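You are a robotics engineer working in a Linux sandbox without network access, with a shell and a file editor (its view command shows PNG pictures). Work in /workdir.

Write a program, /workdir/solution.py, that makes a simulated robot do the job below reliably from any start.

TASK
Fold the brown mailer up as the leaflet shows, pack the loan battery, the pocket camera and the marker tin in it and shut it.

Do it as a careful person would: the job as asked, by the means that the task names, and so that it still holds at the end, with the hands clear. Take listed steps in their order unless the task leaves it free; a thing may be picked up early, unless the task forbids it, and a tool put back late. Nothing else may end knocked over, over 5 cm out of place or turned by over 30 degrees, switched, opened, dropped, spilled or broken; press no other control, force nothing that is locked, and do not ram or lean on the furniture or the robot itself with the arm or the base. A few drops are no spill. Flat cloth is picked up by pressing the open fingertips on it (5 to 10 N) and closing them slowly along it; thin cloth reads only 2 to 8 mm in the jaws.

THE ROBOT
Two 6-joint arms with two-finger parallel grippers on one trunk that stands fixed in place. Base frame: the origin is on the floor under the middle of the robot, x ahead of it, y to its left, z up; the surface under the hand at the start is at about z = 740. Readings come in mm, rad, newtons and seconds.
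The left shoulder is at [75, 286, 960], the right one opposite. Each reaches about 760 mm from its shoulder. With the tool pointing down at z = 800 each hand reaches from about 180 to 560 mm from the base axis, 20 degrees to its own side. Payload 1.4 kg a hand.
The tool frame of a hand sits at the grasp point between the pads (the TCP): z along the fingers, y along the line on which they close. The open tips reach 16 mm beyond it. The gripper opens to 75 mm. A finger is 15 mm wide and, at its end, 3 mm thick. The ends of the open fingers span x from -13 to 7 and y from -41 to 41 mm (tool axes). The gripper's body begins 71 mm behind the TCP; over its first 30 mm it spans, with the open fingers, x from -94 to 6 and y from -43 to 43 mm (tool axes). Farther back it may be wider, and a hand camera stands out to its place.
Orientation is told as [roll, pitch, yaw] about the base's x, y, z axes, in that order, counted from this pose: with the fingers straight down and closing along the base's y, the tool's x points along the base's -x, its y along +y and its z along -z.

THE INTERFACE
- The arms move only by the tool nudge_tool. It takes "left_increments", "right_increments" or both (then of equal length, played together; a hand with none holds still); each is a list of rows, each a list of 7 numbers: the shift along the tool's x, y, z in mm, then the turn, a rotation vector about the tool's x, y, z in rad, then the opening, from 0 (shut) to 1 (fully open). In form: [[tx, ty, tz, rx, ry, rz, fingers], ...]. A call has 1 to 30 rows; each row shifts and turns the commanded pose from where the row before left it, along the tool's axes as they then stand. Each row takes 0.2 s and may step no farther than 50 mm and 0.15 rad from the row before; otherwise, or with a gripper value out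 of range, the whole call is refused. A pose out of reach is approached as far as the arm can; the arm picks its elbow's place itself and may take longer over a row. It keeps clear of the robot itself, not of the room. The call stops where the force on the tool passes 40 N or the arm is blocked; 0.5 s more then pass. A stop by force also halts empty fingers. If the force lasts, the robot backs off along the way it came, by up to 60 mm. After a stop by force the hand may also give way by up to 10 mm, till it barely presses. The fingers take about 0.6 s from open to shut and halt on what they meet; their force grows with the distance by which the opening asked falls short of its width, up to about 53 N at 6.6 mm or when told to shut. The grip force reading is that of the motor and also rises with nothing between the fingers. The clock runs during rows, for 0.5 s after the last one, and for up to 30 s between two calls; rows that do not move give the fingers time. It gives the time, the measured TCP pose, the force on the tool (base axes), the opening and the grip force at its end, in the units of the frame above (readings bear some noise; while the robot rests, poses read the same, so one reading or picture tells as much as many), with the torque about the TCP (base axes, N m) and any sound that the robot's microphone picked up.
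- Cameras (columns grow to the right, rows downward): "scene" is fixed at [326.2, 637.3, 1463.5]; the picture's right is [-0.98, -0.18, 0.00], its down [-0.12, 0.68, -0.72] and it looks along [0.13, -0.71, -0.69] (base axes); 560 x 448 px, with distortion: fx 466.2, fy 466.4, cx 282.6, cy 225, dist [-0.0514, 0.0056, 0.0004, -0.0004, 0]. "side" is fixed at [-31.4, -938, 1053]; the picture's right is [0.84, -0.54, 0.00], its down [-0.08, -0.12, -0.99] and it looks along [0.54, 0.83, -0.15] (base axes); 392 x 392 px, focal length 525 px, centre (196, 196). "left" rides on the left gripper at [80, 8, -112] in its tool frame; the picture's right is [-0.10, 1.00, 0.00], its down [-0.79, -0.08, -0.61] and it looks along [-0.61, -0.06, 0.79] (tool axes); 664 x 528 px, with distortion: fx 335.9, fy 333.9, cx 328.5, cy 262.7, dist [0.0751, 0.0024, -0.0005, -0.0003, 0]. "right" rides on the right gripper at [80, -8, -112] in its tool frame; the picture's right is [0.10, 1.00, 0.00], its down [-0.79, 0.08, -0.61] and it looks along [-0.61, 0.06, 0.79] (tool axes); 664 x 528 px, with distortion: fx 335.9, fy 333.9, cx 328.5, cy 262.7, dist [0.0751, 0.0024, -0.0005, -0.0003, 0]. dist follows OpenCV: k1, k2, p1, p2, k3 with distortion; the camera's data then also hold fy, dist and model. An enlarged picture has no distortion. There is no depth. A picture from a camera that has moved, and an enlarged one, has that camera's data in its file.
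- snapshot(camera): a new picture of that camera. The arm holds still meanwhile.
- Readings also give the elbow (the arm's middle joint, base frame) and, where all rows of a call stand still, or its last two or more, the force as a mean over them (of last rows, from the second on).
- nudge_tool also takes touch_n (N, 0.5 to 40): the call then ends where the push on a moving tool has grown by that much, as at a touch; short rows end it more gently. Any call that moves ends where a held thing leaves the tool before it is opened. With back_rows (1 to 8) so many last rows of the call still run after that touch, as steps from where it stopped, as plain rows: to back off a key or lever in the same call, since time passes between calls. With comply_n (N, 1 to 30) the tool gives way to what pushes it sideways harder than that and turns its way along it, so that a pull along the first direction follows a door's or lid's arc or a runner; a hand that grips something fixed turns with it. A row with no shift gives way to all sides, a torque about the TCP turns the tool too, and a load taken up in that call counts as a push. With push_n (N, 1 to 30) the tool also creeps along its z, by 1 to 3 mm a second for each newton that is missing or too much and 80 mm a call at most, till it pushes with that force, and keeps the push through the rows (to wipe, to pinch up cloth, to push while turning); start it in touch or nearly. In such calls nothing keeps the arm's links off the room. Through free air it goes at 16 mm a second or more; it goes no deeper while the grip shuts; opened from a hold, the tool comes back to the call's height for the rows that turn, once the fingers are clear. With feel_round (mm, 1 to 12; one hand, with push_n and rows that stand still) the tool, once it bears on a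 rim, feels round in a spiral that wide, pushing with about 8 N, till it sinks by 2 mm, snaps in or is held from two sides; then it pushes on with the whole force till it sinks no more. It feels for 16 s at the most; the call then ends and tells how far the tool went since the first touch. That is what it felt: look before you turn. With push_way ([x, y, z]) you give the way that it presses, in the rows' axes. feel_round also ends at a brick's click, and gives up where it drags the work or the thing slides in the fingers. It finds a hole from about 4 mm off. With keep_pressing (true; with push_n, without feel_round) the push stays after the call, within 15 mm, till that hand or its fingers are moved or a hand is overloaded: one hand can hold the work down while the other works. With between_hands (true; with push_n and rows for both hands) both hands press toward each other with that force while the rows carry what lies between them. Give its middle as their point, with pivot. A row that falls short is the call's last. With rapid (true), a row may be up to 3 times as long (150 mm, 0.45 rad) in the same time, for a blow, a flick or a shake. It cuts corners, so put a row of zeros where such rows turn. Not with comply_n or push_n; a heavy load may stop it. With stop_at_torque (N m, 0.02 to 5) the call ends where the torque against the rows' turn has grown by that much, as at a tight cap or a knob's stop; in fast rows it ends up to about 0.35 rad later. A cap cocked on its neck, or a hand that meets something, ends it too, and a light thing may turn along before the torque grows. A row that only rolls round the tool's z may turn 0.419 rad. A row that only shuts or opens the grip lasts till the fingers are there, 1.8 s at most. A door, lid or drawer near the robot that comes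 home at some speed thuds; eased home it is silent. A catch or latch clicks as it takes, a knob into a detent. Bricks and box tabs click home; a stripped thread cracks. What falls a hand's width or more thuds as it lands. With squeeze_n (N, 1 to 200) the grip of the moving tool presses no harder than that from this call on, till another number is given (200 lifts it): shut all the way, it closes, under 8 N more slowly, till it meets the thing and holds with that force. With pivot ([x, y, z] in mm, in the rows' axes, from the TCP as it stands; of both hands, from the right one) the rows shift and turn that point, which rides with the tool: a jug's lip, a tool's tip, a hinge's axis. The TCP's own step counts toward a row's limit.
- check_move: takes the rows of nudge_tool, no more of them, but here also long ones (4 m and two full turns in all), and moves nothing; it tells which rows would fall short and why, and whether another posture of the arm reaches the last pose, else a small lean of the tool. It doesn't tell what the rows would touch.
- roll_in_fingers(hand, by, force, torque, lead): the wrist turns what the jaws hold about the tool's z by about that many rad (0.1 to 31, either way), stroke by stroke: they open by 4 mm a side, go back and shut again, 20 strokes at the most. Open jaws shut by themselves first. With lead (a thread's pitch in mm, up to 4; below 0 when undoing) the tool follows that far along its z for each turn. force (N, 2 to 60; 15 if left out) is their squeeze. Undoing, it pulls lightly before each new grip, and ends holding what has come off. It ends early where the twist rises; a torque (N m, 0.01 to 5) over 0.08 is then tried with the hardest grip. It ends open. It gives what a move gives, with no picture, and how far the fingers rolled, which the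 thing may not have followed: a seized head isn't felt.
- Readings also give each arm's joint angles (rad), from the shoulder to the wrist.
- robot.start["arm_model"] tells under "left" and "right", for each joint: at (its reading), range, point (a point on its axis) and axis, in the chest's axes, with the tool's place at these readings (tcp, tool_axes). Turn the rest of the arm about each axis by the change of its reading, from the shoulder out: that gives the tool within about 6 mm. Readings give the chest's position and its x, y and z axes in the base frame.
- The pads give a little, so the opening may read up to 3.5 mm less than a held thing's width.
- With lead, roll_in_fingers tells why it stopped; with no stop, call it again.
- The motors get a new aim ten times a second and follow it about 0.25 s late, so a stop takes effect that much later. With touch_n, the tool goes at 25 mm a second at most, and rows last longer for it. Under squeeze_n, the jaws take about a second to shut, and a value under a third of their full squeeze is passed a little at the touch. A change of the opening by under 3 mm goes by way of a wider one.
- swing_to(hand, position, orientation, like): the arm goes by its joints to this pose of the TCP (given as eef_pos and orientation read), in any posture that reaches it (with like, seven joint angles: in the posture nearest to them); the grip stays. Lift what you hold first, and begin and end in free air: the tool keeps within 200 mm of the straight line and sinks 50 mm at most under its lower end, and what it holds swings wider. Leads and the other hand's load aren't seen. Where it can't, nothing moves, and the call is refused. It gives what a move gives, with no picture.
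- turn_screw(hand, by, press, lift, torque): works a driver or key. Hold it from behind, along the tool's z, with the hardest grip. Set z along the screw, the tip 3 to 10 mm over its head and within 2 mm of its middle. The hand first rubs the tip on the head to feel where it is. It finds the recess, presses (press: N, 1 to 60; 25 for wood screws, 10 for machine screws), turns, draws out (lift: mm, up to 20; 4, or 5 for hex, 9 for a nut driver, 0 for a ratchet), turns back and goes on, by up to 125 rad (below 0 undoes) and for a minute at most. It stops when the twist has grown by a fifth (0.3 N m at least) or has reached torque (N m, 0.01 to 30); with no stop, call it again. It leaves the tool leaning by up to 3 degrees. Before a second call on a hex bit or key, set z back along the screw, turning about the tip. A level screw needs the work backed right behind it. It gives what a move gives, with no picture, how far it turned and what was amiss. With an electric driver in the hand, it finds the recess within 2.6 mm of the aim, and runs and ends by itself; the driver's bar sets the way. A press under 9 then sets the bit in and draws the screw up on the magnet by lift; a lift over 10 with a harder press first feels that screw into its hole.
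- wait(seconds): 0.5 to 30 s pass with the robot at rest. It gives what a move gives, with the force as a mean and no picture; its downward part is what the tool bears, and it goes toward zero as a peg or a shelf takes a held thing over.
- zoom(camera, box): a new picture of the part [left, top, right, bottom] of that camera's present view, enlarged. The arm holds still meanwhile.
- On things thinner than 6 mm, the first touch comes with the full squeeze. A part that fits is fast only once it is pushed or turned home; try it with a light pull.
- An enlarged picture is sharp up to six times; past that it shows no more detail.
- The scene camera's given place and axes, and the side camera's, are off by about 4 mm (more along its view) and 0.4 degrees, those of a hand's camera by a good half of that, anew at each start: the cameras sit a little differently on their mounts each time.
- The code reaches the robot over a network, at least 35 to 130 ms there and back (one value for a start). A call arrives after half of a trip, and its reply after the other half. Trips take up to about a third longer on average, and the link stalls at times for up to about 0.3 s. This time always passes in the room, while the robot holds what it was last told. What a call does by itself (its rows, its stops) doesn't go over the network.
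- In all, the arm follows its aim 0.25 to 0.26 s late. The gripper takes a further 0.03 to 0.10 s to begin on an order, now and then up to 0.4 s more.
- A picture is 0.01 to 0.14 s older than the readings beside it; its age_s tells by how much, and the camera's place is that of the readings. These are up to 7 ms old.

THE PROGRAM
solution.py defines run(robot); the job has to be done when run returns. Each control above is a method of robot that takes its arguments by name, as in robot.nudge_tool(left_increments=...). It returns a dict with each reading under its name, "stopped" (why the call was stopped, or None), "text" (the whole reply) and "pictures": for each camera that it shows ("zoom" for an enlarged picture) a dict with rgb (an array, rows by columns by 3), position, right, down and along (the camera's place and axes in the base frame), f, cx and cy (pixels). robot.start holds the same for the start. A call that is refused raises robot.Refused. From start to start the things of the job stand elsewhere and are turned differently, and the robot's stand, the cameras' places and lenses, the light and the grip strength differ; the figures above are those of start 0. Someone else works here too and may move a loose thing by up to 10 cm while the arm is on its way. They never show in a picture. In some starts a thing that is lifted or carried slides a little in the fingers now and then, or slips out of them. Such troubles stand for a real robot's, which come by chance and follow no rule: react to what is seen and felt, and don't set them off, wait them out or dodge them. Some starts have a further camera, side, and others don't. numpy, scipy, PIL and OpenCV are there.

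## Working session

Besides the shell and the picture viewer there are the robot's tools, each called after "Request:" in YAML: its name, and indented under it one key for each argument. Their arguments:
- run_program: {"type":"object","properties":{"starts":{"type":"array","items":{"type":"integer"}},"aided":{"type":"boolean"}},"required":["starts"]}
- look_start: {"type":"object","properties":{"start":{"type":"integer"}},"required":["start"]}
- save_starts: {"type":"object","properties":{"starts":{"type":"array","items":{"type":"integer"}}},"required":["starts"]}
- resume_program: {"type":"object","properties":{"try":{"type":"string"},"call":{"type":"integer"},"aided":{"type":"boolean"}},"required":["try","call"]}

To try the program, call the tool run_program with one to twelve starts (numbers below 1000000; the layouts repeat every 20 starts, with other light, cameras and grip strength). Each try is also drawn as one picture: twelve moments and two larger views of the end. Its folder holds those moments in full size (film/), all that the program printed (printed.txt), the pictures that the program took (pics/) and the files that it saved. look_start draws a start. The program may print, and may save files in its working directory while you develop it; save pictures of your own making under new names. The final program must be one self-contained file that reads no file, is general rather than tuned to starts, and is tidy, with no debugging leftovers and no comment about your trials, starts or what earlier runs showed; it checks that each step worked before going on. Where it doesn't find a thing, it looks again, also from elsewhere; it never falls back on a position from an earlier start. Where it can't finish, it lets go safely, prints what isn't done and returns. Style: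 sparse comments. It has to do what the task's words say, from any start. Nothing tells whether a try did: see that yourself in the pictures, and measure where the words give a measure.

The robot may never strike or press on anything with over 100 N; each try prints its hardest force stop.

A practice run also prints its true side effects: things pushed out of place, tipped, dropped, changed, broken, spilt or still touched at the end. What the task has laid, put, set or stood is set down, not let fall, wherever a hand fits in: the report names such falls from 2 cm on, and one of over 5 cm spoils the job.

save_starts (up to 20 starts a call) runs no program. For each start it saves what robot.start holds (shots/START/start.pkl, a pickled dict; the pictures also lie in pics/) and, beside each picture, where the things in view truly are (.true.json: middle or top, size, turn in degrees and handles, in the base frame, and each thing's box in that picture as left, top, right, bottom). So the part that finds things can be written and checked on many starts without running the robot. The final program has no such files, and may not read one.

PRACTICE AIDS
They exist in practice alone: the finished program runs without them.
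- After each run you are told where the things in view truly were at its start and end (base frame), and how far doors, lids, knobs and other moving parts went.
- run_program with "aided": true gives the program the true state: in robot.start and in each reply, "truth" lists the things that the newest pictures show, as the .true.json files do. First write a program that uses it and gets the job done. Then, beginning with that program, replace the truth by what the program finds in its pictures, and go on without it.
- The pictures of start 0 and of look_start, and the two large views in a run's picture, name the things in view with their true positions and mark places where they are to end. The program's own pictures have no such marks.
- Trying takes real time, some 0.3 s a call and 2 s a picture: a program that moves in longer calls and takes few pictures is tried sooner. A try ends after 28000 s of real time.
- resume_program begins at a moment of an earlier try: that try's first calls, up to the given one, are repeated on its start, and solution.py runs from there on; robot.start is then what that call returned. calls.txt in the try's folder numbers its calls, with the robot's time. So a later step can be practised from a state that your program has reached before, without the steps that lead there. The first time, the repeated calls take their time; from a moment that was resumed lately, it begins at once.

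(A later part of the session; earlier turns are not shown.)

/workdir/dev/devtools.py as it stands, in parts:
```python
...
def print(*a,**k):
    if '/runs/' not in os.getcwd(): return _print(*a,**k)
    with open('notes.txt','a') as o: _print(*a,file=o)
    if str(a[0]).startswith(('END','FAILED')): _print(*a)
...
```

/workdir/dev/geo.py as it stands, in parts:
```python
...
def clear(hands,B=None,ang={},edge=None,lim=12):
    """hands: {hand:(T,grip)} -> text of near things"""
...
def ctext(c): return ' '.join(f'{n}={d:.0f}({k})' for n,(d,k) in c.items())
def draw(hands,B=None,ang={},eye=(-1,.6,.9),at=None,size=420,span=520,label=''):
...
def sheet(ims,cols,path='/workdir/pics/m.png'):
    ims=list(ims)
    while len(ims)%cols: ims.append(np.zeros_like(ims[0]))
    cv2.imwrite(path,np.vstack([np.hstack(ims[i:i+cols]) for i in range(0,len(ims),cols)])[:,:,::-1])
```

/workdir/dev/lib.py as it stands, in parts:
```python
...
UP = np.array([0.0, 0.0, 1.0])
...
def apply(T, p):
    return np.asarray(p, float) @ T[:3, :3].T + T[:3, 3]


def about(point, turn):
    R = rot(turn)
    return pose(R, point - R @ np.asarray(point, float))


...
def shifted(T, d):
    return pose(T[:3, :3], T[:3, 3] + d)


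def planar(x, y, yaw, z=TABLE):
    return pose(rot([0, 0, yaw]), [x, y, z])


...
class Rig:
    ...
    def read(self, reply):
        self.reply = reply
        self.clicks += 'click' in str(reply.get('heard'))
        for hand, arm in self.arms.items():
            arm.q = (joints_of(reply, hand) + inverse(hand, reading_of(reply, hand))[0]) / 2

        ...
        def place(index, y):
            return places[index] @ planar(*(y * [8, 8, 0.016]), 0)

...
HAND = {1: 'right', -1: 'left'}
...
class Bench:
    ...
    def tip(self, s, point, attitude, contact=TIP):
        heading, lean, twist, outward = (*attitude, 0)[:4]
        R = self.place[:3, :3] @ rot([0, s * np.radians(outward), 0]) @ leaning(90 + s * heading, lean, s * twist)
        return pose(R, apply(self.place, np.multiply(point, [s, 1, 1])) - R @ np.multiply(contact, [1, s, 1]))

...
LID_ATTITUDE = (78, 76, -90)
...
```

```bash
cd /workdir/dev; cat devtools.py x11.py x12.py nt.py geo.py; cat mont.py pr.py
```

```text
import pickle, time, os, copy, glob
np.set_printoptions(precision=1,suppress=True,linewidth=200)
DRY=False; SHOW=True; HELP=True
_print=print
def print(*a,**k):
    if '/runs/' not in os.getcwd(): return _print(*a,**k)
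    with open('notes.txt','a') as o: _print(*a,file=o)
    if str(a[0]).startswith(('END','FAILED')): _print(*a)
class Spy:
    """dev wrapper: counts calls, logs pictures and replies"""
    def __init__(s,robot,n=0):
        s.r=robot; s.start=robot.start; s.Refused=robot.Refused; s.n=n; s.tag=''; s.truth={}; s.note(robot.start); s.k=0; s.t=0
    def note(s,r):
        for t in r.get('truth') or []: s.truth[t['name']]=dict(t,n=s.n)
    def __getattr__(s,k):
        def f(**a):
            r=getattr(s.r,k)(**a); s.n+=1; s.note(r); s.t=r.get('time',s.t)
            with open('calls.pk','ab') as o: pickle.dump((s.n,k,a,{x:y for x,y in r.items() if x not in('pictures','truth')}),o)
            for c,p in r.get('pictures',{}).items():
                p=dict(p,rgb=cv2.imencode('.jpg',p['rgb'],[cv2.IMWRITE_JPEG_QUALITY,97,cv2.IMWRITE_JPEG_SAMPLING_FACTOR,cv2.IMWRITE_JPEG_SAMPLING_FACTOR_444])[1])
                with open('log.pk','ab') as o: pickle.dump(dict(cam=a.get('camera',c),pic=p,tag=f'{s.n} {s.tag}',truth=r.get('truth'),n=s.n),o)
                s.k+=1
            if r.get('heard'): print('   HEARD',s.n,r['heard'])
            for l in r.get('text','').split('\n'):
                if 'out of reach' in l: print('   SHORT',s.n,l[:200])
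            return r
        return f
SPY=[None]
def note(*a):
    if not DRY: print('  ',SPY[0].n if SPY[0] else '',*a)
_look=Rig.look
def look(self,*a):
    v=_look(self,*a); v.n=self.robot.n; v.camera=a[0]
    with open('views.pk','ab') as o: pickle.dump((v.n,v.place,self.gains[a[0]]),o)
    return v
Rig.look=look
def freeze(o):
    if type(o).__name__ in ('Arm','Table'): return ('@',type(o).__name__,freeze(o.__dict__))
    if type(o).__name__ in ('Rig','Spy'): return ('@@',)
    if isinstance(o,dict): return {k:freeze(v) for k,v in o.items() if k!='pictures'}
    if isinstance(o,(list,tuple)): return type(o)(freeze(v) for v in o)
    return o
def thaw(o,rig):
    if isinstance(o,tuple) and len(o) and isinstance(o[0],str) and o[0]=='@':
        c=globals()[o[1]]; x=c.__new__(c); x.__dict__.update(thaw(o[2],rig)); return x
    if isinstance(o,tuple) and len(o) and isinstance(o[0],str) and o[0]=='@@': return rig
    if isinstance(o,dict): return {k:thaw(v,rig) for k,v in o.items()}
    if isinstance(o,(list,tuple)): return type(o)(thaw(v,rig) for v in o)
    return o
def rundir(r):
    r=str(r).split('s'); return sorted(glob.glob(f'/workdir/runs/{int(r[0]):03d}_start'+(r[1] if r[1:] else '*')))[0]
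def save(b,name=''):
    if DRY: return
    rig=b.rig; pickle.dump((rig.robot.n,freeze(rig.__dict__),freeze({k:v for k,v in b.__dict__.items() if k!='rig'}),rig.robot.truth),open(f'ck_{rig.robot.n}.pkl','wb'))
    if name: print('CK',name,rig.robot.n,'t',rig.reply['time'])
def resume(robot,run,call):
    n,d,more,*truth=pickle.load(open(f'{rundir(run)}/ck_{call}.pkl','rb')); rig=Rig.__new__(Rig); rig.__dict__.update(thaw(d,rig)); rig.robot=SPY[0]=Spy(robot,n)
    if truth: rig.robot.truth=truth[0]
    b=Bench(rig,None); b.__dict__.update(thaw(more,rig)); return b
TN={'base':'','front':'front wall','back':'back wall','lid':'lid','tuck':'tuck flap'}
for _m,_s in(('+','right'),('-','left')):
    for _a,_b in (('front ear','front ear'),('back ear','back ear'),('outer','outer wall'),('top','wall top'),('inner','inner wall'),('wing','lid wing')): TN[_a+_m]=_s+' '+_b
TITEM={'battery':'loan battery','camera':'pocket camera','tin':'marker tin'}
def tangles(spy,age=10**6):
    return {k:spy.truth['brown mailer '+n]['now'] for k,n in TN.items() if n and 'brown mailer '+n in spy.truth and spy.truth['brown mailer '+n]['n']>=spy.n-age}
def tplace(spy,name='brown mailer'):
    t=spy.truth[name]; return planar(*t['centre'][:2],np.radians(t['yaw']))
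def short(k): return k.replace('front ear','fe').replace('back ear','be').replace('outer','o').replace('inner','i').replace('top','t').replace('wing','w').replace('front','F').replace('back','B')
LAST={}
def changed(a):
    s=' '.join(f'{short(k)}={v:.0f}' for k,v in a.items() if abs(v-LAST.get(k,0))>1.5)
    LAST.update({k:v for k,v in a.items() if abs(v-LAST.get(k,0))>1.5}); return s
def show(b,tag,cam='scene'):
    if DRY or not SHOW: return
    rig=b.rig; spy=rig.robot; spy.tag=str(tag)
    if cam=='scene': rig.look('scene',apply(b.place,[0,30,40]),230)
    else: rig.look(cam)
    spy.tag=''; t=spy.truth.get('brown mailer'); pos=''
    if t and t['n']==spy.n and hasattr(b,'off'):
        d=difference(inv(b.place)@b.off@tplace(spy)); pos=f"| {d[0]:.0f},{d[1]:.0f},{np.degrees(d[5]):.0f} tilt {t['tilt']}"
    print(f"   {spy.n} {tag}: ",changed(tangles(spy,0)),pos)
_track=track
def track(views,place,angles,ranges,locked):
    spy=SPY[0]; t0=time.process_time(); p,a,e=_track(views,place,angles,ranges,locked); b=BENCH[0]
    with open('tracks.pk','ab') as o: pickle.dump(dict(ns=[v.n for v in views],place=place,angles=angles,ranges=ranges,locked=list(locked),off=getattr(b,'off',None),truth=dict(spy.truth)),o)
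    if 'brown mailer' not in spy.truth or not hasattr(b,'off'):
        print(f'  {spy.n} SEE',changed(a),np.r_[p[:2,3],np.degrees(yaw_of(p))]); return p,a,e
    T=b.off@tplace(spy); d=difference(inv(T)@p); ta=tangles(spy,len(views)); m=difference(inv(place)@T)
    def merged(x): return {k:(v+x.get('inner'+k[3:],0) if k[:3]=='top' else v) for k,v in x.items() if k[:5]!='inner' and k not in locked}
    err={k:merged(a)[k]-v for k,v in merged({k:v for k,v in tangles(spy).items()}).items() if k in ta}
    bad=np.hypot(*d[:2])>4 or abs(d[5])>.035 or any(abs(x)>7 for x in err.values())
    print(f'  {spy.n} SEE',changed(ta),f'| moved {m[0]:.0f},{m[1]:.0f},{np.degrees(m[5]):.0f} | err {d[0]:.1f},{d[1]:.1f},{np.degrees(d[5]):.1f}',' '.join(f'{short(k)}:{x:+.0f}' for k,x in err.items() if abs(x)>2.5),f'{time.process_time()-t0:.1f}s t={spy.t:.0f}','TRACKBAD' if bad else '')
    if bad and HELP: return T,{**a,**{k:v for k,v in ta.items() if k not in locked}},e
    return p,a,e
BENCH=[None]
_init=Bench.__init__
def init(self,*a): _init(self,*a); BENCH[0]=self
Bench.__init__=init
_inspect=Bench.inspect
def inspect(self,*a,**k):
    if DRY:
        for s in HAND:
            if s not in self.holds: self.watch(s)
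        return
    _inspect(self,*a,**k); save(self)
Bench.inspect=inspect
def anchor(b):
    if 'brown mailer' in SPY[0].truth: b.off=b.place@inv(tplace(SPY[0])); note('off',difference(b.off)*[1,1,1,57,57,57])
def fresh(robot):
    SPY[0]=Spy(robot); return SPY[0]

def tthing(name):
    spy=SPY[0]; b=BENCH[0]
    if TITEM[name] not in spy.truth: return None
    T=tplace(spy,TITEM[name])@(planar(0,0,-np.pi/2,0)@pose(p=[-9,0,0]) if name=='camera' else np.eye(4))
    return getattr(b,'off',np.eye(4))@T
_find=find_thing
def find_thing(view,name,edge):
    f=_find(view,name,edge); T=tthing(name); spy=SPY[0]
    if T is None:
        if f is not None: print('  ',view.n,'FOUND',name,f[0][:2,3],round(f[1],2))
        return f
    uv=view.project(T[:3,3]); inview=(uv>25).all() and (uv<np.array(view.rgb.shape[1::-1])-25).all()
    if f is None:
        if inview: print('  ',view.n,'MISSED',name,view.camera,uv)
    else:
        d=difference(inv(T)@f[0]); a=np.degrees(d[5]); a={'tin':0,'battery':(a+90)%180-90,'camera':a}[name]
        print('  ',view.n,'FOUND',name,view.camera,d[:2],round(a),round(f[1],2),'ITEMBAD' if np.hypot(*d[:2])>6 or abs(a)>8 else '')
    return f
def guarded(f):
    import traceback
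    try: f()
    except (Unfinished,Mishap) as e: print('FAILED',str(e)[:80],'<'.join(x.name for x in traceback.extract_tb(e.__traceback__)[::-1][:5]))
    print('END t',SPY[0].t,'calls',SPY[0].n,'cpu',round(time.process_time()))
def run(robot):
    def job():
        spy=fresh(robot); rig=Rig(spy); b=Bench(rig,survey(rig)); anchor(b)
        s,second=prepare(b); b.lead,b.second=s,second; save(b,'prepared'); show(b,'prepared')
        fold_and_pack(b,s,second)
    guarded(job)
def trial(b,s,face,tilt,f0,down,keep,step,v=22,top=13,pause=0):
    rig=b.rig; hand=HAND[s]; spy=rig.robot
    att={'y':(0,0,0,tilt),'p':(0,0,0,tilt),'x':(0,0,-90,tilt),'d':(0,0,-45,tilt)}[face]
    c={'y':(0,2.4,15.6),'p':(0,-20,15.6),'x':(6,0,15.6),'d':(6,2.4,15.6)}[face]
    grip=40/75 if face=='p' else 0.0
    def at(a,r):
        o,u=way(a); return b.tip(s,(95.7+r*o,v,r*u),att,c)
    def press(a,along,lift=0.):
        o,u=way(a); return b.push(s,-along*o-lift*u,0,lift*o-along*u)
    if getattr(b,'first',1): b.bring(s,at(0,112),grip,12); b.first=0
    else: b.go(s,(shifted(at(0,113),14*UP),grip),step=25); rig.settle(hand); b.go(s,at(0,112),step=12)
    b.go(s,-down*UP,(at(0,106.1),press(0,f0,-down)),step=12)
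    e=b.reached(s,c); F=rig.force(hand)@b.place[:3,:3]
    b.go(s,*[press(0,keep,-0.3)]*pause,*[(at(a,r),press(a,keep,0.3)) for a,r in ((5,104.6),(top,103))],step=step)
    e2=b.reached(s,c); rig.look(hand); a=tangles(spy,0); m=MARK[s]
    tot=a.get('outer'+m,0)+(a.get('top'+m,0)+a.get('inner'+m,0))/2
    print(face,tilt,f0,down,keep,step,pause,'| edge',e[[0,2]]-[203.3,0],'F',F[[0,2]],'| r %.1f'%np.hypot(e2[0]-95.7,e2[2]),'lift %.1f'%tot,'OK' if tot>6 else '')
    b.go(s,(at(top-3,118),FREE),step=20)
    return tot>6
def run(robot):
    b=resume(robot,'56s18',109); s=-1
    def job():
        b.hold(-s,(10,22),(85,50,-90))
        for face,tilts in (('y',(0,-4,5)),('x',(0,-4,3)),('p',(0,4)),('d',(0,))):
            for tilt in tilts:
                for args in ((4.2,2,2,3),(3,2,3,3),(4.2,3,4,3),(3,2,2.5,9)):
                    trial(b,s,face,tilt,*args)
    guarded(job)
"""python3 nt.py RUN[sS] [from-pattern] [lines] [to-pattern]: condensed notes"""
import sys,re
from mont import rundirs
a=sys.argv; pat=a[2] if len(a)>2 else 'CK prepared'; N=int(a[3]) if len(a)>3 else 999
for x in a[1].split(','):
  for d in rundirs(x):
    L=[l.strip() for l in open(d+'/notes.txt') if not re.search('FOUND|MISSED|support| hold |width |misfit',l) or 'ITEMBAD' in l]
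    i=next((k for k,l in enumerate(L) if re.search(pat,l)),None)
    if i is None: continue
    L=L[i:i+N]; j=next((k for k,l in enumerate(L) if len(a)>4 and k and re.search(a[4],l)),None); L=L[:j]
    print('==',d.split('/')[-1]); out=[]
    for l in L:
        l=re.sub(r' \d\.\ds t=',' t=',l); l=re.sub(r'\s+',' ',l).replace(' tilt 0','').replace('While trying to','WHILE')
        if l.startswith('SHORT'): l=l[:10]+l[l.find('row'):][:60]
        if l.startswith('SHORT') and out and out[-1].startswith(('SHORT','..')): continue
        out.append(l[:150])
    print(' ; '.join(out).replace('; WHILE','\nWHILE')) if '-w' in a or True else None
from scipy.spatial import ConvexHull, cKDTree
def _hull(P,step):
    P=np.array(P,float); h=ConvexHull(P); out=[P[h.vertices]]
    for s in h.simplices:
        a,b,c=P[s]; n=int(max(np.linalg.norm(a-b),np.linalg.norm(a-c),np.linalg.norm(b-c))/step*1.5)+1
        out.append([a+(b-a)*i/n+(c-a)*j/n for i in range(n+1) for j in range(n+1-i)])
    S=np.vstack(out); _,i=np.unique(np.round(S/step),axis=0,return_index=True)
    return P,h.simplices,np.vstack([P[h.vertices],S[i]])
def _box(x,y,z): return [(a,b,c) for a in x for b in y for c in z]
def _cyl(a,b,r):
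    a,b=np.array(a,float),np.array(b,float); R=tool_axes(b-a,[.3,.5,.8]); t=np.arange(10)*np.pi/5
    ring=np.c_[np.cos(t),np.sin(t),0*t]@R.T*r; return np.vstack([a+ring,b+ring])
_S=[(15.6,-6,2.4),(12,-10,3.8),(-10,-32,7.7),(-40,-62,20),(-58,-90,30),(-68,-90,30)]
FING=[_hull(_box((a[1],6),(0,a[2]),(a[0],))+_box((b[1],6),(0,b[2]),(b[0],)),st) for a,b,st in zip(_S,_S[1:],(2,4,6,8,10))]
TOOLP={'body':_hull(_box((-94,6),(-43,43),(-71,-86)),10),'body2':_hull(_box((-85,-10),(-30,30),(-86,-105)),12),'motor':_hull(_cyl((-44,0,-86),(-44,0,-200),30),12),
 'stick':_hull(_box((-20,80),(-8,8),(-115,-126)),10),'cam':_hull(_box((68,106),(-24,24),(-102,-138)),10)}
LINKS={(3,'j5'):_hull(_cyl((30,0,-74),(92,0,-74),32),14),(3,'j4'):_hull(_cyl((0,-40,0),(0,40,0),34),14),(3,'l4'):_hull(_box((0,50),(-28,28),(-70,10)),14),
 (2,'fore'):_hull(_cyl((0,0,55),(245,0,60),38),18),(1,'upper'):_hull(_cyl((0,0,0),(0,0,280),45),22)}
def bodies(hand,T,grip):
    q,m=inverse(hand,T); F=chain(hand,q); out=[]
    for s in (1,-1):
        M=T@pose(np.diag([1.,s,1]),[0,s*37.5*grip,0])
        out+=[('finger' if i>1 else 'tip',M,h) for i,h in enumerate(FING)]
    out+=[(k,T,h) for k,h in TOOLP.items()]+[(k,F[i],h) for (i,k),h in LINKS.items()]
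    return out,m
def cloud(hand,T,grip):
    b,m=bodies(hand,T,grip)
    return np.vstack([apply(M,h[2]) for _,M,h in b]),np.concatenate([[k]*len(h[2]) for k,_,h in b]),m
def panel_dist(P,outline):
    a=outline; d=np.roll(outline,-1,0)-a
    t=np.clip(((P[:,None,:2]-a)*d).sum(2)/(d*d).sum(1),0,1); e=np.linalg.norm(P[:,None,:2]-a-t[...,None]*d,axis=2).min(1)
    return np.hypot(np.where(inside(outline,P),0,e),P[:,2]-CARD/2)-CARD/2
def clear(hands,B=None,ang={},edge=None,lim=12):
    """hands: {hand:(T,grip)} -> text of near things"""
    C={h:cloud(h,*x) for h,x in hands.items()}; out={}
    for h,(P,k,m) in C.items():
        out[h[0]+':reach']=(m*100,'')
        nt=k!='tip'; i=P[nt,2].argmin(); out[h[0]+':table']=(P[nt,2][i]-TABLE,k[nt][i])
        nu=k!='upper'; d=np.linalg.norm(np.maximum(np.abs(P[nu]-[0,0,830])-[165,430,30],0),axis=1); out[h[0]+':shelf']=(d.min(),k[nu][d.argmin()])
        if edge is not None:
            d=((edge+440+(P[:,2]-TABLE)*.45)-P[:,0])*.9; out[h[0]+':leaflet']=(d.min(),k[d.argmin()])
        if B is not None:
            near=P[:,2]<TABLE+260; Q=apply(inv(B),P[near])
            for n,F in panel_frames(ang).items():
                L=apply(inv(F),Q); ok=abs(L[:,2])<lim+2
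                if ok.any(): d=panel_dist(L[ok],PANELS[n][3]); out[h[0]+':'+n]=(d.min(),k[near][ok][d.argmin()])
    if len(C)==2:
        (P,k,_),(Q,l,_)=C.values(); d,j=cKDTree(P).query(Q,distance_upper_bound=60); i=d.argmin()
        if d[i]<60: out['arms']=(d[i]-3,k[j[i]]+'/'+l[i])
    return {n:x for n,x in out.items() if x[0]<lim}
def ctext(c): return ' '.join(f'{n}={d:.0f}({k})' for n,(d,k) in c.items())
def draw(hands,B=None,ang={},eye=(-1,.6,.9),at=None,size=420,span=520,label=''):
    R=tool_axes(-np.array(eye,float),np.cross(-np.array(eye,float),UP)); at=B[:3,3]+[0,0,70] if at is None else at; faces=[]
    def add(P,col):
        n=np.cross(P[1]-P[0],P[2]-P[0]); n/=np.linalg.norm(n)+1e-9; Q=(P-at)@R
        faces.append((Q,np.array(col)*(.55+.45*abs(n@unit([.3,.5,.8])))))
    for h,(T,g) in hands.items():
        for k,M,(P,S,_) in bodies(h,T,g)[0]:
            P=apply(M,P)
            for s in S: add(P[s],(120,120,200) if h=='left' else (200,110,110))
    polys=[]
    if B is not None:
        for n,F in panel_frames(ang).items():
            o=PANELS[n][3]; P=apply(B@F,np.c_[o,0*o[:,0]+.8]); add(P[[0,len(P)//3,2*len(P)//3]+[]],(215,175,120)); faces[-1]=((P-at)@R,faces[-1][1]); polys.append(len(faces)-1)
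    im=np.full((size,size,3),(90,140,135),'u1'); zb=np.full((size,size),1e9); yy,xx=np.mgrid[:size,:size]
    for i,(Q,col) in enumerate(faces):
        uv=Q[:,:2]*size/span+size/2; lo=np.clip(uv.min(0).astype(int),0,size); hi=np.clip(uv.max(0).astype(int)+2,0,size)
        if (hi<=lo).any(): continue
        m=np.zeros((hi[1]-lo[1],hi[0]-lo[0]),'u1'); pts=np.int32(uv-lo); cv2.fillPoly(m,[pts],1)
        if i in polys: cv2.polylines(m,[pts],True,2)
        c=np.linalg.lstsq(np.c_[uv,np.ones(len(uv))],Q[:,2],rcond=None)[0]; sl=np.s_[lo[1]:hi[1],lo[0]:hi[0]]
        z=np.clip(c[0]*xx[sl]+c[1]*yy[sl]+c[2],Q[:,2].min(),Q[:,2].max())-(m==2); ok=(m>0)&(z<zb[sl]); zb[sl][ok]=z[ok]; im[sl][ok]=col; im[sl][ok&(m==2)]=(60,40,20)
    cv2.putText(im,label,(4,14),0,.45,(255,255,0),1); return im
def sheet(ims,cols,path='/workdir/pics/m.png'):
    ims=list(ims)
    while len(ims)%cols: ims.append(np.zeros_like(ims[0]))
    cv2.imwrite(path,np.vstack([np.hstack(ims[i:i+cols]) for i in range(0,len(ims),cols)])[:,:,::-1])
"""python3 mont.py RUN[,RUN..] 'calls or tag' cols width"""
import sys,pickle,cv2,glob,numpy as np
def mont(ims,cols,w,path='/workdir/pics/m.png',labels=None):
    out=[]
    for i,im in enumerate(ims):
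        h=int(w*.8); s=min(w/im.shape[1],h/im.shape[0]); r=cv2.resize(im,None,fx=s,fy=s,interpolation=cv2.INTER_AREA if s<1 else cv2.INTER_CUBIC)
        o=np.zeros((h,w,3),'u1'); o[:r.shape[0],:r.shape[1]]=r[:h,:w]
        cv2.putText(o,str(labels[i] if labels else i),(4,16),0,.5,(255,0,0),2); out.append(o)
    while len(out)%cols: out.append(np.zeros_like(out[0]))
    cv2.imwrite(path,np.vstack([np.hstack(out[i:i+cols]) for i in range(0,len(out),cols)])[:,:,::-1])
def stream(p):
    out=[]
    with open(p,'rb') as f:
        while True:
            try: out.append(pickle.load(f))
            except EOFError: return out
def rundirs(r):
    r=str(r).split('s'); return sorted(glob.glob(f'/workdir/runs/{int(r[0]):03d}_start'+(r[1] if r[1:] else '*')),key=lambda d:int(d.split('start')[1]))
def logs(r): return stream(rundirs(r)[0]+'/log.pk')
if __name__=='__main__':
    ims=[]; lab=[]; args=sys.argv[1:]; opt=[]
    while args[-1].isdigit(): opt.insert(0,int(args.pop()))
    for a in args:
        rs,q=a.split(':')
        rs=[d.split('/')[-1].replace('_start','s') for x in rs.split(',') for d in rundirs(x)]
        for r in rs:
            for l in logs(r):
                if (q[0].isdigit() and any(int(x.split('-')[0])<=l['n']<=int(x.split('-')[-1]) for x in q.split(','))) or (not q[0].isdigit() and q in l['tag']):
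                    ims.append(cv2.imdecode(l['pic']['rgb'],1)); lab.append(f"{r}:{l['tag']}")
    cols=opt[0] if opt else 4
    mont(ims,cols,(opt[1] if len(opt)>1 else 1400)//cols,labels=lab); print(len(ims))
exec(open('/workdir/dev/off.py').read())
r=sys.argv[1]; a,b=map(int,sys.argv[2:4])
for n,k,args,rep in calls(r):
    if a<=n<=b and 'time' in rep and k not in('snapshot','zoom'):
        print(n,k[:5],{x[0]:len(y) for x,y in args.items() if 'incr' in x},*[f"{h[0]}: {np.array(rep[h+'_eef_pos']).round()} F{np.array(rep[h+'_contact_force']).round()} w{rep[h+'_grip_width']}" for h in HANDS],(rep['stopped'] or '')[:60])
```

```bash
cd /workdir/dev; cat dry.py off.py t9.py; python3 nt.py 59s2,59s0 "CK prepared" 200
```

```text
"""python3 dry.py xc yc yaw lim [draw calls]: runs the folding without the robot and lists tight clearances"""
import sys; exec(open("/workdir/dev/off.py").read())
DRY=True; LOG=[]; LIM=6; LOW=np.full((200,260),999.); QUIET=False; SKIP=('table',)
def play(self,paths,**o):
    n=max(map(len,paths.values())); b=BENCH[0]; worst={}; line=sys._getframe(1); names=[]
    while line: names.append(line.f_code.co_name); line=line.f_back
    for i in range(n):
        for h,p in paths.items(): self[h].row(*p[min(i,len(p)-1)]); self[h].q=self[h].aim
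        if i%2==0 or i==n-1:
            hands={h:(self[h].target,self[h].grip) for h in HANDS}
            for h in paths:
                Q=apply(inv(b.place),cloud(h,*hands[h])[0]); Q=Q[(Q[:,2]<90)&(abs(Q[:,0])<640)&(abs(Q[:,1])<490)]
                np.minimum.at(LOW,(np.int32(Q[:,1]/5+100),np.int32(Q[:,0]/5+130)),Q[:,2])
            for k,(d,w) in clear(hands,b.place,b.angles,getattr(b,'edge',None),LIM).items():
                if w=='tip' or (k[0] not in [h[0] for h in paths] and k!='arms'): continue
                if QUIET and not any(x in k for x in QUIET): continue
                if d<worst.get(k,(99,))[0]: worst[k]=(d,f'{w}@{i}')
    if BEHIND and len(paths)==1:
        ang,fixed=BEHIND[-1]; h=[x for x in HANDS if x not in paths][0]
        for k,(d,w) in clear({h:hands[h]},b.place@inv(panel_frames(ang)[fixed]),{**b.angles,**ang},None,LIM+4).items():
            if w!='tip' and k[2:] not in('table','reach','shelf') and not QUIET: worst['HELD '+k]=(d,w)
    BEHIND.clear()
    LOG.append((hands,b.place,dict(b.angles)))
    if worst: print(len(LOG)-1,'<'.join(x for x in names[:5] if x not in('move','go','run','<module>','<lambda>','ensure','_inspect')),n,ctext(worst))
    self.rows=getattr(self,'rows',0)+n+3; self.clicks+=1
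BEHIND=[]; _behind=Bench.behind
def behind(self,s,panel,angles,spot,att,force=0.,fixed='base',face=-1):
    BEHIND.append((angles,fixed)); return _behind(self,s,panel,angles,spot,att,force,fixed,face)
Bench.behind=behind
def wait(self,s): self.rows+=s*5
Rig.settle=lambda s,h:None; Rig.play=play; Rig.wait=wait; Rig.width=lambda s,h:max(1.5,75*s[h].grip)
def drybench(xc,yc,yaw=-90):
    st=pickle.load(open('/workdir/shots/7/start.pkl','rb')); Fake.start=st; rig=Rig(Fake()); b=Bench(rig,planar(xc,yc,np.radians(yaw))); b.edge=xc-(150 if xc<410 else 100)
    for h in HANDS: rig[h].aim=rig[h].q=rig[h].solve(parked(h))[0]; rig[h].command=parked(h)
    return b
if __name__=='__main__':
    b=drybench(*map(float,sys.argv[1:4])); LIM=float(sys.argv[4])
    if LIM<0: LIM=-LIM; QUIET=('reach','shelf','leaflet','arms')
    sd=int(os.environ.get('S',1)); b.inspect(); fold_back(b,sd); b.home=planar(max(405,min(b.place[0,3],417)),b.place[1,3],-np.pi/2); b.edge=b.place[0,3]-(150 if b.place[0,3]<410 else 100); b.angles['top'+MARK[-sd]]=21
    fold_front_and_ears(b,sd); b.angles.update(front=88,back=88); fold_sides(b,sd); np.save('low.npy',LOW); b.inspect(); shut(b,sd)
    print(len(LOG),'calls',b.rig.rows*.2,'s')
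    if len(sys.argv)>5: sheet([draw(*LOG[i],label=str(i),size=360,span=560) for i in eval(sys.argv[5])],4)
import sys; sys.path.insert(0,'/workdir/dev')
exec(open('/workdir/dev/lib.py').read()); exec(open('/workdir/dev/devtools.py').read())
from mont import mont, stream, logs
class Fake:
    start={}; Refused=Exception
def calls(r): return stream(rundir(r)+'/calls.pk')
def views_of(r):
    meta={n:(p,g) for n,p,g in stream(rundir(r)+'/views.pk')}; L={l['n']:l for l in stream(rundir(r)+'/log.pk')}
    def get(n):
        l=L[n]; v=View(dict(l['pic'],rgb=cv2.imdecode(l['pic']['rgb'],1)),*meta[n]); v.camera=l['cam']; v.n=n; v.truth=l['truth']; return v
    get.all=L; return get
exec(open('/workdir/dev/geo.py').read())
exec(open('/workdir/dev/off.py').read())
res=[]
for spot in ((42,-3),(40,-12),(30,-8),(20,-12)):
  for att in [(h,l,t) for h in (45,55,65,75) for l in (28,35,42) for t in (-15,5,25,45)]:
    worst=(99,'')
    for xc,s in ((405,1),(445,-1)):
      b=Bench(None,planar(xc,10,-np.pi/2)); T=b.tip(s,(*spot,CARD),att,PAD); m=MARK[s]
      ang={'front':94,'back':96,'top'+m:21,'front ear'+m:88,'back ear'+m:88}
      c=clear({HAND[s]:(T,0)},b.place,ang,None,25)
      for k,v in c.items():
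        if v[1]!='tip' and k[2:] not in('table','base'): worst=min(worst,(v[0],k+v[1]))
      if worst[0]<4: break
    res.append((round(worst[0],1),spot,att,worst[1]))
for r in sorted(res)[::-1][:14]: print(r)
print([r for r in res if r[1]==(42,-3) and r[2]==(55,35,5)])
== 059_start2
CK prepared 118 t 185.0 ; 119 prepared: | -1,-0,0 ; 119 STEP start the front and back creases ; 119 STEP lift a side flap ; 130 SEE | moved -1,-0,0 | err -1.4,1.2,-0.2 t=209 ; 130 STEP lift a side flap ; 138 SEE | moved 1,-1,0 | err -1.3,0.5,-0.1 t=226 ; 143 pinched 1.0: o+=4 t+=31 i+=9 | 1,-1,0 ; 147 lifted: t+=29 i+=7 | 1,-7,-3 tilt 26 ; 151 propped: fe+=4 o+=13 t+=23 i+=5 o-=-2 t-=4 w-=3 | 35,3,-2 tilt 9 ; 157 front over: F=74 B=8 lid=4 fe+=-1 o-=1 w-=11 | 35,-31,-3 tilt 74 ; 164 back over: F=33 B=78 lid=6 fe+=1 be+=-3 w-=24 | 36,7,-4 ; 170 SEE B=37 lid=1 w-=12 | moved 36,7,-4 | err -1.8,-0.6,-0.7 t-:-4 t=291 ; 170 STEP raise the back wall ; 170 realign 31 4 ; 178 pinched 1.0: o+=7 t+=28 i+=9 | 5,2,-0 tilt 1 ; 186 SEE o+=13 t+=23 i+=5 | moved 5,4,-0 | err 0.7,0.4,-0.1 o+:-13 t+:+19 t-:-4 t=318 TRACKBAD ; 191 pinched 1.2: o+=7 t+=28 i+=9 | 3,1,0 ; 195 lifted: o+=13 t+=20 i+=4 | 7,1,-4 tilt 27 ; 199 propped: t+=23 | 9,-5,-2 ; 204 back over: B=78 lid=5 w-=19 | 9,-5,-2 ; 213 back over: be+=-6 o+=-0 be-=-6 w-=12 | 8,-5,-2 ; 219 searched 125 72 ; 219 SEE B=85 be+=-1 | moved 7,-7,0 | err 0.7,1.6,-0.7 lid:-4 o+:+13 w-:+9 t=406 TRACKBAD ; 219 STEP raise the front wall ; 219 realign 28 0 ; 227 pinched 1.2: t+=33 i+=11 | -3,-1,-1 ; 235 SEE o+=2 t+=23 i+=5 | moved -4,2,-1 | err -0.4,0.2,0.1 t=431 ; 243 front over: F=142 B=83 fe+=-4 o+=-0 fe-=-3 | -1,2,-0 ; 248 SEE F=85 fe+=-1 fe-=-1 | moved -1,4,-0 | err 0.1,-1.0,-0.7 t=478 ; 248 STEP straighten the wing ; 256 pinched 1.1: lid=6 be-=-1 | -1,2,1 ; 261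 SEE lid=4 w-=-1 | moved -1,2,1 | err 1.5,-0.3,-0.5 t=499 ; 261 STEP fold the left front ear ; 266 front ear- over: F=108 fe-=18 o-=-4 | 8,18,-8 tilt 1 ; 272 SEE F=85 fe-=8 | moved 8,18,-8 | err 0.8,-0.4,-0.8 t=526 ; 272 STEP fold the left front ear ; 272 realign 24 10 ; 280 pinched 1.6: t+=30 i+=13 | -7,1,-0 ; 288 SEE o+=2 t+=23 i+=5 o-=1 | moved -8,6,-1 | err -0.2,-1.0,0.3 t=553 ; 296 front ear- over: F=94 o+=0 fe-=28 | 10,18,-7 ; 302 SEE F=85 fe-=14 | moved 10,18,-7 | err 0.3,-0.1,-0.4 t=586 ; 302 STEP fold the left front ear ; 302 realign 23 9 ; 310 pinched 1.2: B=81 t+=32 i+=12 | -6,2,-1 ; 318 SEE o+=2 t+=23 i+=5 | moved -7,7,-0 | err 0.2,-1.4,-0.5 fe-:+4 t=612 ; 326 front ear- over: F=79 o+=-0 fe-=146 | -0,1,1 ; 332 SEE fe-=87 | moved -0,1,1 | err -0.5,0.3,-0.5 t=645 ; 332 STEP fold the left back ear ; 337 back ear- over: B=77 be-=143 | 0,-0,1 ; 343 SEE | moved -1,-0,1 | err 1.3,-0.0,-0.9 t=673 ; 347 STEP fold the right front ear ; 352 front ear+ over: fe+=151 o+=2 be-=85 | -1,0,1 ; 358 SEE fe+=90 | moved -1,0,1 | err 0.3,-1.2,-0.5 t=709 ; 358 STEP fold the right back ear ; 363 back ear+ over: be+=143 o+=5 t+=21 | -0,1,1 ; 369 SEE | moved -0,1,1 | err -0.3,-0.5,-0.5 t=737 ; 369 STEP square the front wall ; 373 front pushed: F=92 be+=85 | 0,1,0 ; 378 SEE F=86 | moved 0,1,0 | err 0.1,-1.0,-0.3 t=751 ; 378 STEP square the back wall ; 382 back pushed: B=92 lid=1 w+=13 | -0,-0,-1 ; 387 SEE B=85 lid=3 w+=0 | moved -0,-0,-1 | err 0.1,-1.1,0.1 t=772 ; 392 SEE | moved 1,2,-0 | err -0.9,-1.3,0.1 o+:-5 t+:+7 t=778 ; 392 STEP lock the right side wall ; 392 STEP raise the first side wall ; 400 pinched 1.4: t+=30 i+=9 | 1,0,-0 ; 402 raised: be+=88 o+=84 t+=15 i+=1 | 2,1,-0 ; 407 SEE be+=85 | moved 2,0,-0 | err -0.7,-1.4,0.1 t=804 ; 411 over: B=83 be+=90 o+=90 t+=51 i+=14 | 1,1,-0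 ; 414 down: t+=92 i+=71 | 1,1,-0 ; 416 shut 5.5 [94.3 -6.3 18.7]: t+=76 i+=105 | 1,2,-0 ; HEARD 417 click ; 418 drawn 6.4 [96.9 -9.7 13.1]: t+=89 i+=92 | 1,2,-0 ; 423 SEE | moved 1,2,-0 | err 0.6,-1.5,0.5 t=832 ; 425 STEP lock the left side wall ; 433 tilted: | 6,-1,1 tilt 13 ; 436 under: o-=9 t-=10 i-=6 | 2,1,1 ; 438 over: fe-=90 be-=90 o-=90 t-=45 i-=15 | 2,1,1 ; 441 down: t-=93 i-=71 | 2,1,1 ; 443 shut 5.1 [93.4 -7.1 19.4]: t-=70 i-=110 | 1,1,1 ; HEARD 444 click ; 445 drawn 6.2 [ 93.8 -12. 13.2]: t-=90 i-=91 | 1,1,1 ; 450 SEE | moved 1,1,1 | err 0.9,-0.1,-0.8 t-:-40 t=881 TRACKBAD ; 456 SEE | moved 0,0,0 | err -0.3,-0.3,-0.5 t=888 ; 461 hover battery 1.0 [ 2. -0.1 0.1] ; 467 put battery [-2.5 -0.3 -0.7] ; 471 packed battery: | 0,0,1 ; 475 SEE | moved 0,0,1 | err -0.0,-0.9,-0.3 t=918 ; 480 hover camera 0.84 [-0.5 -2.5 0.1] ; 486 put camera [-0.9 -0.9 -1.7] ; 490 packed camera: | 2,1,0 ; 494 SEE | moved 2,1,0 | err -0.6,-0.8,-0.3 t=948 ; 499 hover tin 1.0 [1.9 0.5 0. ] ; 505 put tin [ 0.6 -0.8 -2.8] ; 509 packed tin: | 1,1,0 ; 513 SEE | moved 1,1,0 | err -0.5,-1.2,-0.2 t=977 ; 513 STEP fold the left wing ; 517 STEP start a wing ; 522 pinched 1.3: | 1,1,0 ; 527 SEE w-=33 | moved 1,1,0 | err -0.7,-1.0,-0.4 t=1003 ; 533 wing shut 4.6: lid=6 w-=172 | 1,1,0 ; 538 SEE B=85 lid=2 w-=93 | moved 1,1,0 | err -0.1,-0.8,-0.3 t=1023 ; 544 SEE t+=87 | moved 0,1,0 | err 0.1,-1.3,-0.2 t=1029 ; 544 STEP fold the right wing ; 548 STEP start a wing ; 553 pinched 1.2: | -0,1,0 ; 558 SEE lid=4 w+=33 | moved -0,1,0 | err 0.5,-0.9,0.3 t=1054 ; 564 wing shut 5.3: w+=172 | -1,-0,-0 ; 569 SEE lid=2 w+=93 | moved -1,-0,-0 | err -0.2,-0.2,0.3 t=1075 ; 569 STEP fold the tuck flap ; 573 pinched 1.1: | 0,0,-0 ; 575 tuck over: lid=-5 tuck=88 | 0,1,-0 ; 581 SEE lid=-0 | moved 0,1,-0 | err -0.4,-2.8,0.4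 w-:-3 t=1103 ; 587 SEE tuck=50 t-=88 | moved 0,3,-0 | err -0.4,-1.5,0.3 t=1110 ; 587 STEP shut the lid ; 591 tuck over: B=91 lid=2 tuck=124 | -1,1,-0 ; 596 lid 30: lid=32 | -1,1,-0 ; 598 lid 55: lid=56 tuck=115 | -1,1,1 ; 600 lid 74: lid=74 tuck=110 | -1,2,1 ; 603 pressed: F=84 lid=91 tuck=88 | -1,1,1 ; 610 SEE | moved 0,1,1 | err -0.4,-0.9,-0.1 t=1172 ; END t 1171.9 calls 610 cpu 20
== 059_start0
CK prepared 130 t 209.7 ; 131 prepared: | 2,2,-0 ; 131 STEP start the front and back creases ; 131 STEP lift a side flap ; 142 searched 150 96 ; 142 SEE | moved 2,2,-0 | err -2.2,-2.0,0.4 t=233 ; 147 pinched 1.1: o+=2 t+=33 i+=9 | 3,2,-0 ; 151 lifted: t+=30 i+=6 | 4,-5,-2 tilt 26 ; 155 propped: fe+=2 o+=10 t+=22 i+=3 o-=-3 w-=2 | 31,3,-3 tilt 8 ; 161 front over: F=73 B=7 lid=4 fe+=-1 o-=1 t-=4 i-=8 w-=21 | 31,-32,-4 tilt 73 ; 168 back over: F=32 B=78 lid=6 fe+=1 be+=-2 w-=23 | 32,4,-5 ; 174 searched 54 82 ; 174 SEE B=37 lid=1 w-=13 | moved 32,4,-5 | err -1.5,-0.7,1.3 F:-4 t-:-11 t=299 TRACKBAD ; 174 STEP raise the back wall ; 174 realign 30 4 ; 182 pinched 1.1: o+=2 t+=34 i+=9 | 4,1,0 ; 190 searched 27 278 ; 190 SEE be+=0 o+=10 t+=22 i+=3 | moved 3,15,-1 | err 3.3,59.6,9.4 o+:-10 t+:+18 t=328 TRACKBAD ; 195 pinched 0.9: B=36 t+=29 i+=6 | 18,-11,6 tilt 6 ; 199 lifted: o+=12 t+=22 i+=3 | 21,-16,2 tilt 23 ; 203 propped: o+=10 | 19,-20,4 ; 208 back over: B=67 lid=4 w-=20 | 19,-20,4 ; 217 back over: be+=-16 o+=-0 w+=-23 w-=13 | 19,-20,4 ; 223 searched 47 107 ; 223 SEE B=140 | moved 19,-20,4 | err -5.9,1.4,1.8 F:-3 B:-29 lid:-4 be+:+16 o+:+10 w+:+22 w-:+4 t=416 TRACKBAD ; 223 STEP raise the front wall ; 223 realign 23 3 ; 231 pinched 1.2: B=82 lid=1 be+=-6 t+=34 i+=10 w+=-10 | -2,1,0 ; 239 searched 71 354 ; 239 SEE o+=8 t+=22 i+=3 | moved -2,1,0 | err -4.9,-1.2,-0.0 lid:+4 o+:-8 t+:+3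 w+:-13 t-:-3 t=441 TRACKBAD ; 247 front over: F=144 fe+=-6 o+=-0 fe-=-4 | -1,2,0 ; 252 searched 65 229 ; 252 SEE F=87 fe+=-1 fe-=-1 | moved 0,3,0 | err -11.3,-2.1,0.8 B:+57 be+:-10 o+:+9 t=489 TRACKBAD ; 252 STEP straighten the wing ; 260 pinched 1.0: lid=11 | -1,0,0 ; 265 SEE lid=1 w-=0 | moved -1,0,0 | err -0.2,-1.4,-0.2 t=510 ; 265 STEP fold the left front ear ; 270 front ear- over: F=114 o+=2 fe-=19 o-=-7 t-=6 | 6,15,-6 tilt 1 ; 276 SEE F=87 o+=-0 fe-=8 | moved 6,15,-6 | err 0.5,-0.9,-0.6 w+:-4 fe-:-6 t=537 ; 276 STEP fold the left front ear ; 281 front ear- over: F=80 fe-=150 o-=-0 | -1,2,1 ; 287 SEE fe-=89 | moved -1,1,1 | err 0.5,-1.2,-0.4 w+:-5 fe-:-4 t=564 ; 287 STEP fold the left back ear ; 288 settle left False 10.7 ; 289 settle left False 29.0 ; 290 settle left False 24.2 ; 291 settle left False 16.0 ; 296 back ear- over: B=76 t-=3 | 1,1,0 ; 300 settle left False 9.6 ; 303 SEE w-=-2 | moved 1,1,0 | err 0.2,-1.7,-0.4 w+:-4 fe-:-4 t=596 ; 303 STEP fold the left back ear ; 304 settle left False 8.6 ; 305 settle left False 19.9 ; 306 settle left False 11.0 ; 307 settle left False 8.6 
WHILE fold the left back ear: stopped in row 17 (left hand): the force on the tool passed its limit at 40 N (the readings are from after the stop); th ; 314 settle right True 3.0 ; 317 settle left True 2.9 ; 322 SEE o+=2 | moved 2,-1,2 | err -0.4,-2.5,-0.5 t+:+5 w+:-5 fe-:-3 w-:+3 t=623 ; 322 STEP fold the left back ear ; 330 back ear- over: B=72 o+=-0 be-=145 | -1,1,0 ; 336 SEE | moved -1,1,0 | err 0.4,-2.1,0.1 t+:+3 w+:-6 fe-:-3 w-:+3 t=657 ; 340 STEP fold the right front ear ; 345 front ear+ over: fe+=149 o+=4 t+=21 be-=86 | 1,2,-0 ; 351 searched 122 65 ; 351 SEE fe+=89 | moved 1,2,-0 | err -3.5,-0.3,0.7 fe+:-3 w+:-3 t=692 ; 351 STEP fold the right back ear ; 356 back ear+ over: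 B=77 be+=153 | 3,1,-1 ; 362 searched 137 75 ; 362 SEE | moved 3,1,-1 | err -2.8,-1.4,0.7 t=721 ; 362 STEP square the front wall ; 366 front pushed: F=92 be+=91 | 3,1,-1 ; 371 SEE F=87 | moved 3,1,0 | err -1.7,-1.6,-0.6 t=736 ; 371 STEP square the back wall ; 375 back pushed: B=92 w+=13 | 2,1,-0 ; 380 SEE B=82 w+=-1 | moved 2,1,-0 | err -1.0,-2.1,-0.2 w+:-10 t=757 TRACKBAD ; 380 STEP square the back wall ; 384 back pushed: B=92 w+=14 | -0,1,0 ; 389 SEE B=82 w+=0 | moved -0,1,0 | err -1.5,-1.1,0.3 t=778 ; 394 SEE | moved 1,1,-0 | err -0.4,-2.0,-0.0 o+:-6 t+:+6 t=783 ; 394 STEP lock the right side wall ; 394 STEP raise the first side wall ; 402 pinched 1.3: t+=32 i+=9 | 2,2,0 ; 404 raised: o+=86 t+=15 i+=-1 | 3,2,0 ; 409 SEE | moved 3,2,0 | err -1.8,-2.1,0.1 t=809 ; 413 over: o+=90 t+=54 i+=13 | 2,2,-0 ; 416 down: be+=89 o+=89 t+=86 i+=76 | 2,2,-0 ; 418 shut 5.7 [95.5 -8. 17.2]: t+=72 i+=109 | 2,2,-0 ; 420 drawn 6.4 [ 96.3 -14.4 5.9]: t+=86 i+=94 | 3,2,-0 ; 425 SEE | moved 3,2,-0 | err -3.3,-0.6,0.1 t-:-3 t=837 ; 425 STEP lock the right side wall ; 429 over: t+=84 | 3,2,-0 ; 432 down: | 3,2,-0 ; 434 shut 5.6 [96.4 -7.4 15.5]: t+=82 i+=99 | 3,2,-0 ; 436 drawn 6.2 [ 97.5 -12.2 8.4]: t+=88 i+=93 | 3,2,-0 ; HEARD 437 click ; 441 SEE | moved 3,2,-0 | err -4.0,-2.3,0.1 t-:-4 t=866 TRACKBAD ; 443 STEP lock the left side wall ; 451 tilted: t+=86 i+=95 | 4,0,0 tilt 12 ; 454 under: o-=7 t-=8 i-=14 | 1,1,0 tilt 1 ; 456 over: be-=90 o-=90 t-=39 i-=28 | 1,1,0 ; 459 down: t-=90 i-=74 | 1,1,0 ; 461 shut 5.7 [93.4 -6.1 20.2]: t-=71 i-=109 | 1,1,0 ; HEARD 462 click ; 463 drawn 6.5 [ 95.8 -10.5 8.1]: t-=89 i-=92 | 1,1,0 ; 468 SEE | moved 1,1,0 | err 0.5,-2.2,-0.3 t-:-8 t=914 TRACKBAD ; 474 SEE | moved 0,0,0 | err -0.1,-1.3,-0.2 t=921 ; 479 hover battery 1.0 [ 2.3 0.5 -0.1] ; 485 put battery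 [-1.6 1.7 -0.3] ; 489 packed battery: | -1,1,0 ; 493 SEE | moved -1,1,0 | err -0.8,-1.5,-0.2 t=952 ; 498 hover camera 0.88 [-1.8 -4. -0.1] ; 503 put camera [-1. -0.9 -2.9] ; 510 hover camera 0.05 [-1.8 1.6 0.3] 
WHILE pack the camera: it has moved ; 519 SEE lid=-2 | moved -3,51,29 | err -2.3,-0.7,-0.5 t=999 ; 524 hover camera 0.53 [-0. -3.7 -5.6] ; 530 put camera [ 2.7 0.2 -0.6] ; 534 packed camera: | 2,1,0 ; 539 SEE | moved 2,1,0 | err -2.0,-0.4,-0.5 t=1031 ; 544 hover tin 1.0 [ 1.7 -0.2 0. ] ; 550 put tin [ 1.2 0.7 -3.1] ; 554 packed tin: | 2,0,1 ; 558 SEE | moved 2,0,1 | err -2.1,0.2,-0.6 t=1059 ; 558 STEP fold the left wing ; 558 realign 67 24 ; 573 SEE t-=86 | moved -1,-2,1 | err -2.2,-1.7,-0.8 t=1086 ; 577 STEP start a wing ; 582 pinched 1.0: w-=0 | 1,3,-0 ; 587 SEE lid=1 w-=33 | moved 1,3,-0 | err -2.0,-2.0,-0.5 w-:+3 t=1111 ; 593 wing shut 5.0: lid=6 w-=172 | 2,2,1 ; 598 SEE lid=-0 w-=92 | moved 2,2,1 | err -1.1,-1.9,-0.1 t=1131 ; 604 SEE t+=84 | moved 1,2,0 | err -1.8,-2.1,-0.5 t=1137 ; 604 STEP fold the right wing ; 608 STEP start a wing ; 613 pinched 1.3: i-=95 | -2,2,0 ; 618 SEE lid=1 w+=33 | moved -3,4,1 | err -0.4,-0.6,0.1 t=1163 ; 624 wing shut 4.6: lid=5 w+=172 | 1,1,-0 ; 629 SEE lid=-0 w+=93 | moved 1,1,-0 | err -1.8,-2.0,-0.3 t=1182 ; 629 STEP fold the tuck flap ; 633 pinched 1.1: | 2,1,0 ; 635 tuck over: lid=-9 tuck=89 | 2,2,0 ; 641 SEE lid=-2 | moved 1,2,0 | err -1.6,-1.8,0.1 t=1210 ; 647 SEE tuck=48 t-=84 | moved 3,2,-0 | err -2.2,-2.1,-0.2 t=1216 ; 647 STEP shut the lid ; 651 tuck over: B=92 lid=2 tuck=132 | 2,2,0 ; 656 lid 30: lid=30 tuck=123 | 1,2,0 ; 658 lid 55: lid=55 tuck=118 | 1,2,0 ; 660 lid 74: lid=74 tuck=116 | 1,2,0 ; 663 pressed: F=83 lid=91 tuck=88 | 2,0,0 ; 670 SEE lid=81 | moved 3,0,0 | err -0.9,-1.1,-0.3 t=1278 ; FAILED could not shut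 the lid ensure<shut<fold_and_pack<job<guarded ; END t 1278.1 calls 670 cpu 27
```

```bash
cd /workdir/dev; cat > t10.py <<'E'
exec(open('/workdir/dev/off.py').read()); exec(open('/workdir/dev/geo.py').read())
s=-1
b=Bench(None,planar(405,10,-np.pi/2))
def tl(angle,lift=0): return shifted(about(apply(b.place,[0,-103,0]),b.place[:3,0]*np.radians(angle))@b.place,lift*UP)
ims=[]
for ang,lift in ((27,14),(26,0),(14,0),(9,0)):
  for u in (155,120,90,60):
    T=b.tip(s,(u,152,32),LID_ATTITUDE)
    print(ang,lift,u,ctext(clear({HAND[s]:(T,0)},tl(ang,lift),{'top+':35},None,15)))
  ims.append(draw({HAND[s]:(T,0)},tl(ang,lift),{'top+':35},eye=(0,1,.3)))
  ims.append(draw({HAND[s]:(T,0)},tl(ang,lift),{'top+':35},eye=(-.2,0.1,1)))
sheet(ims,4)
E
python3 t10.py
```

```text
Traceback (most recent call last):
  File "/workdir/dev/t10.py", line 1, in <module>
    exec(open('/workdir/dev/off.py').read()); exec(open('/workdir/dev/geo.py').read())
    ~~~~^^^^^^^^^^^^^^^^^^^^^^^^^^^^^^^^^^^^
  File "<string>", line 2, in <module>
  File "<string>", line 5, in <module>
  File "scipy/linalg/_cythonized_array_utils.pyx", line 11, in init scipy.linalg._cythonized_array_utils
  File "/workdir/dev/nt.py", line 5, in <module>
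    for x in a[1].split(','):
             ~^^^
IndexError: list index out of range
```

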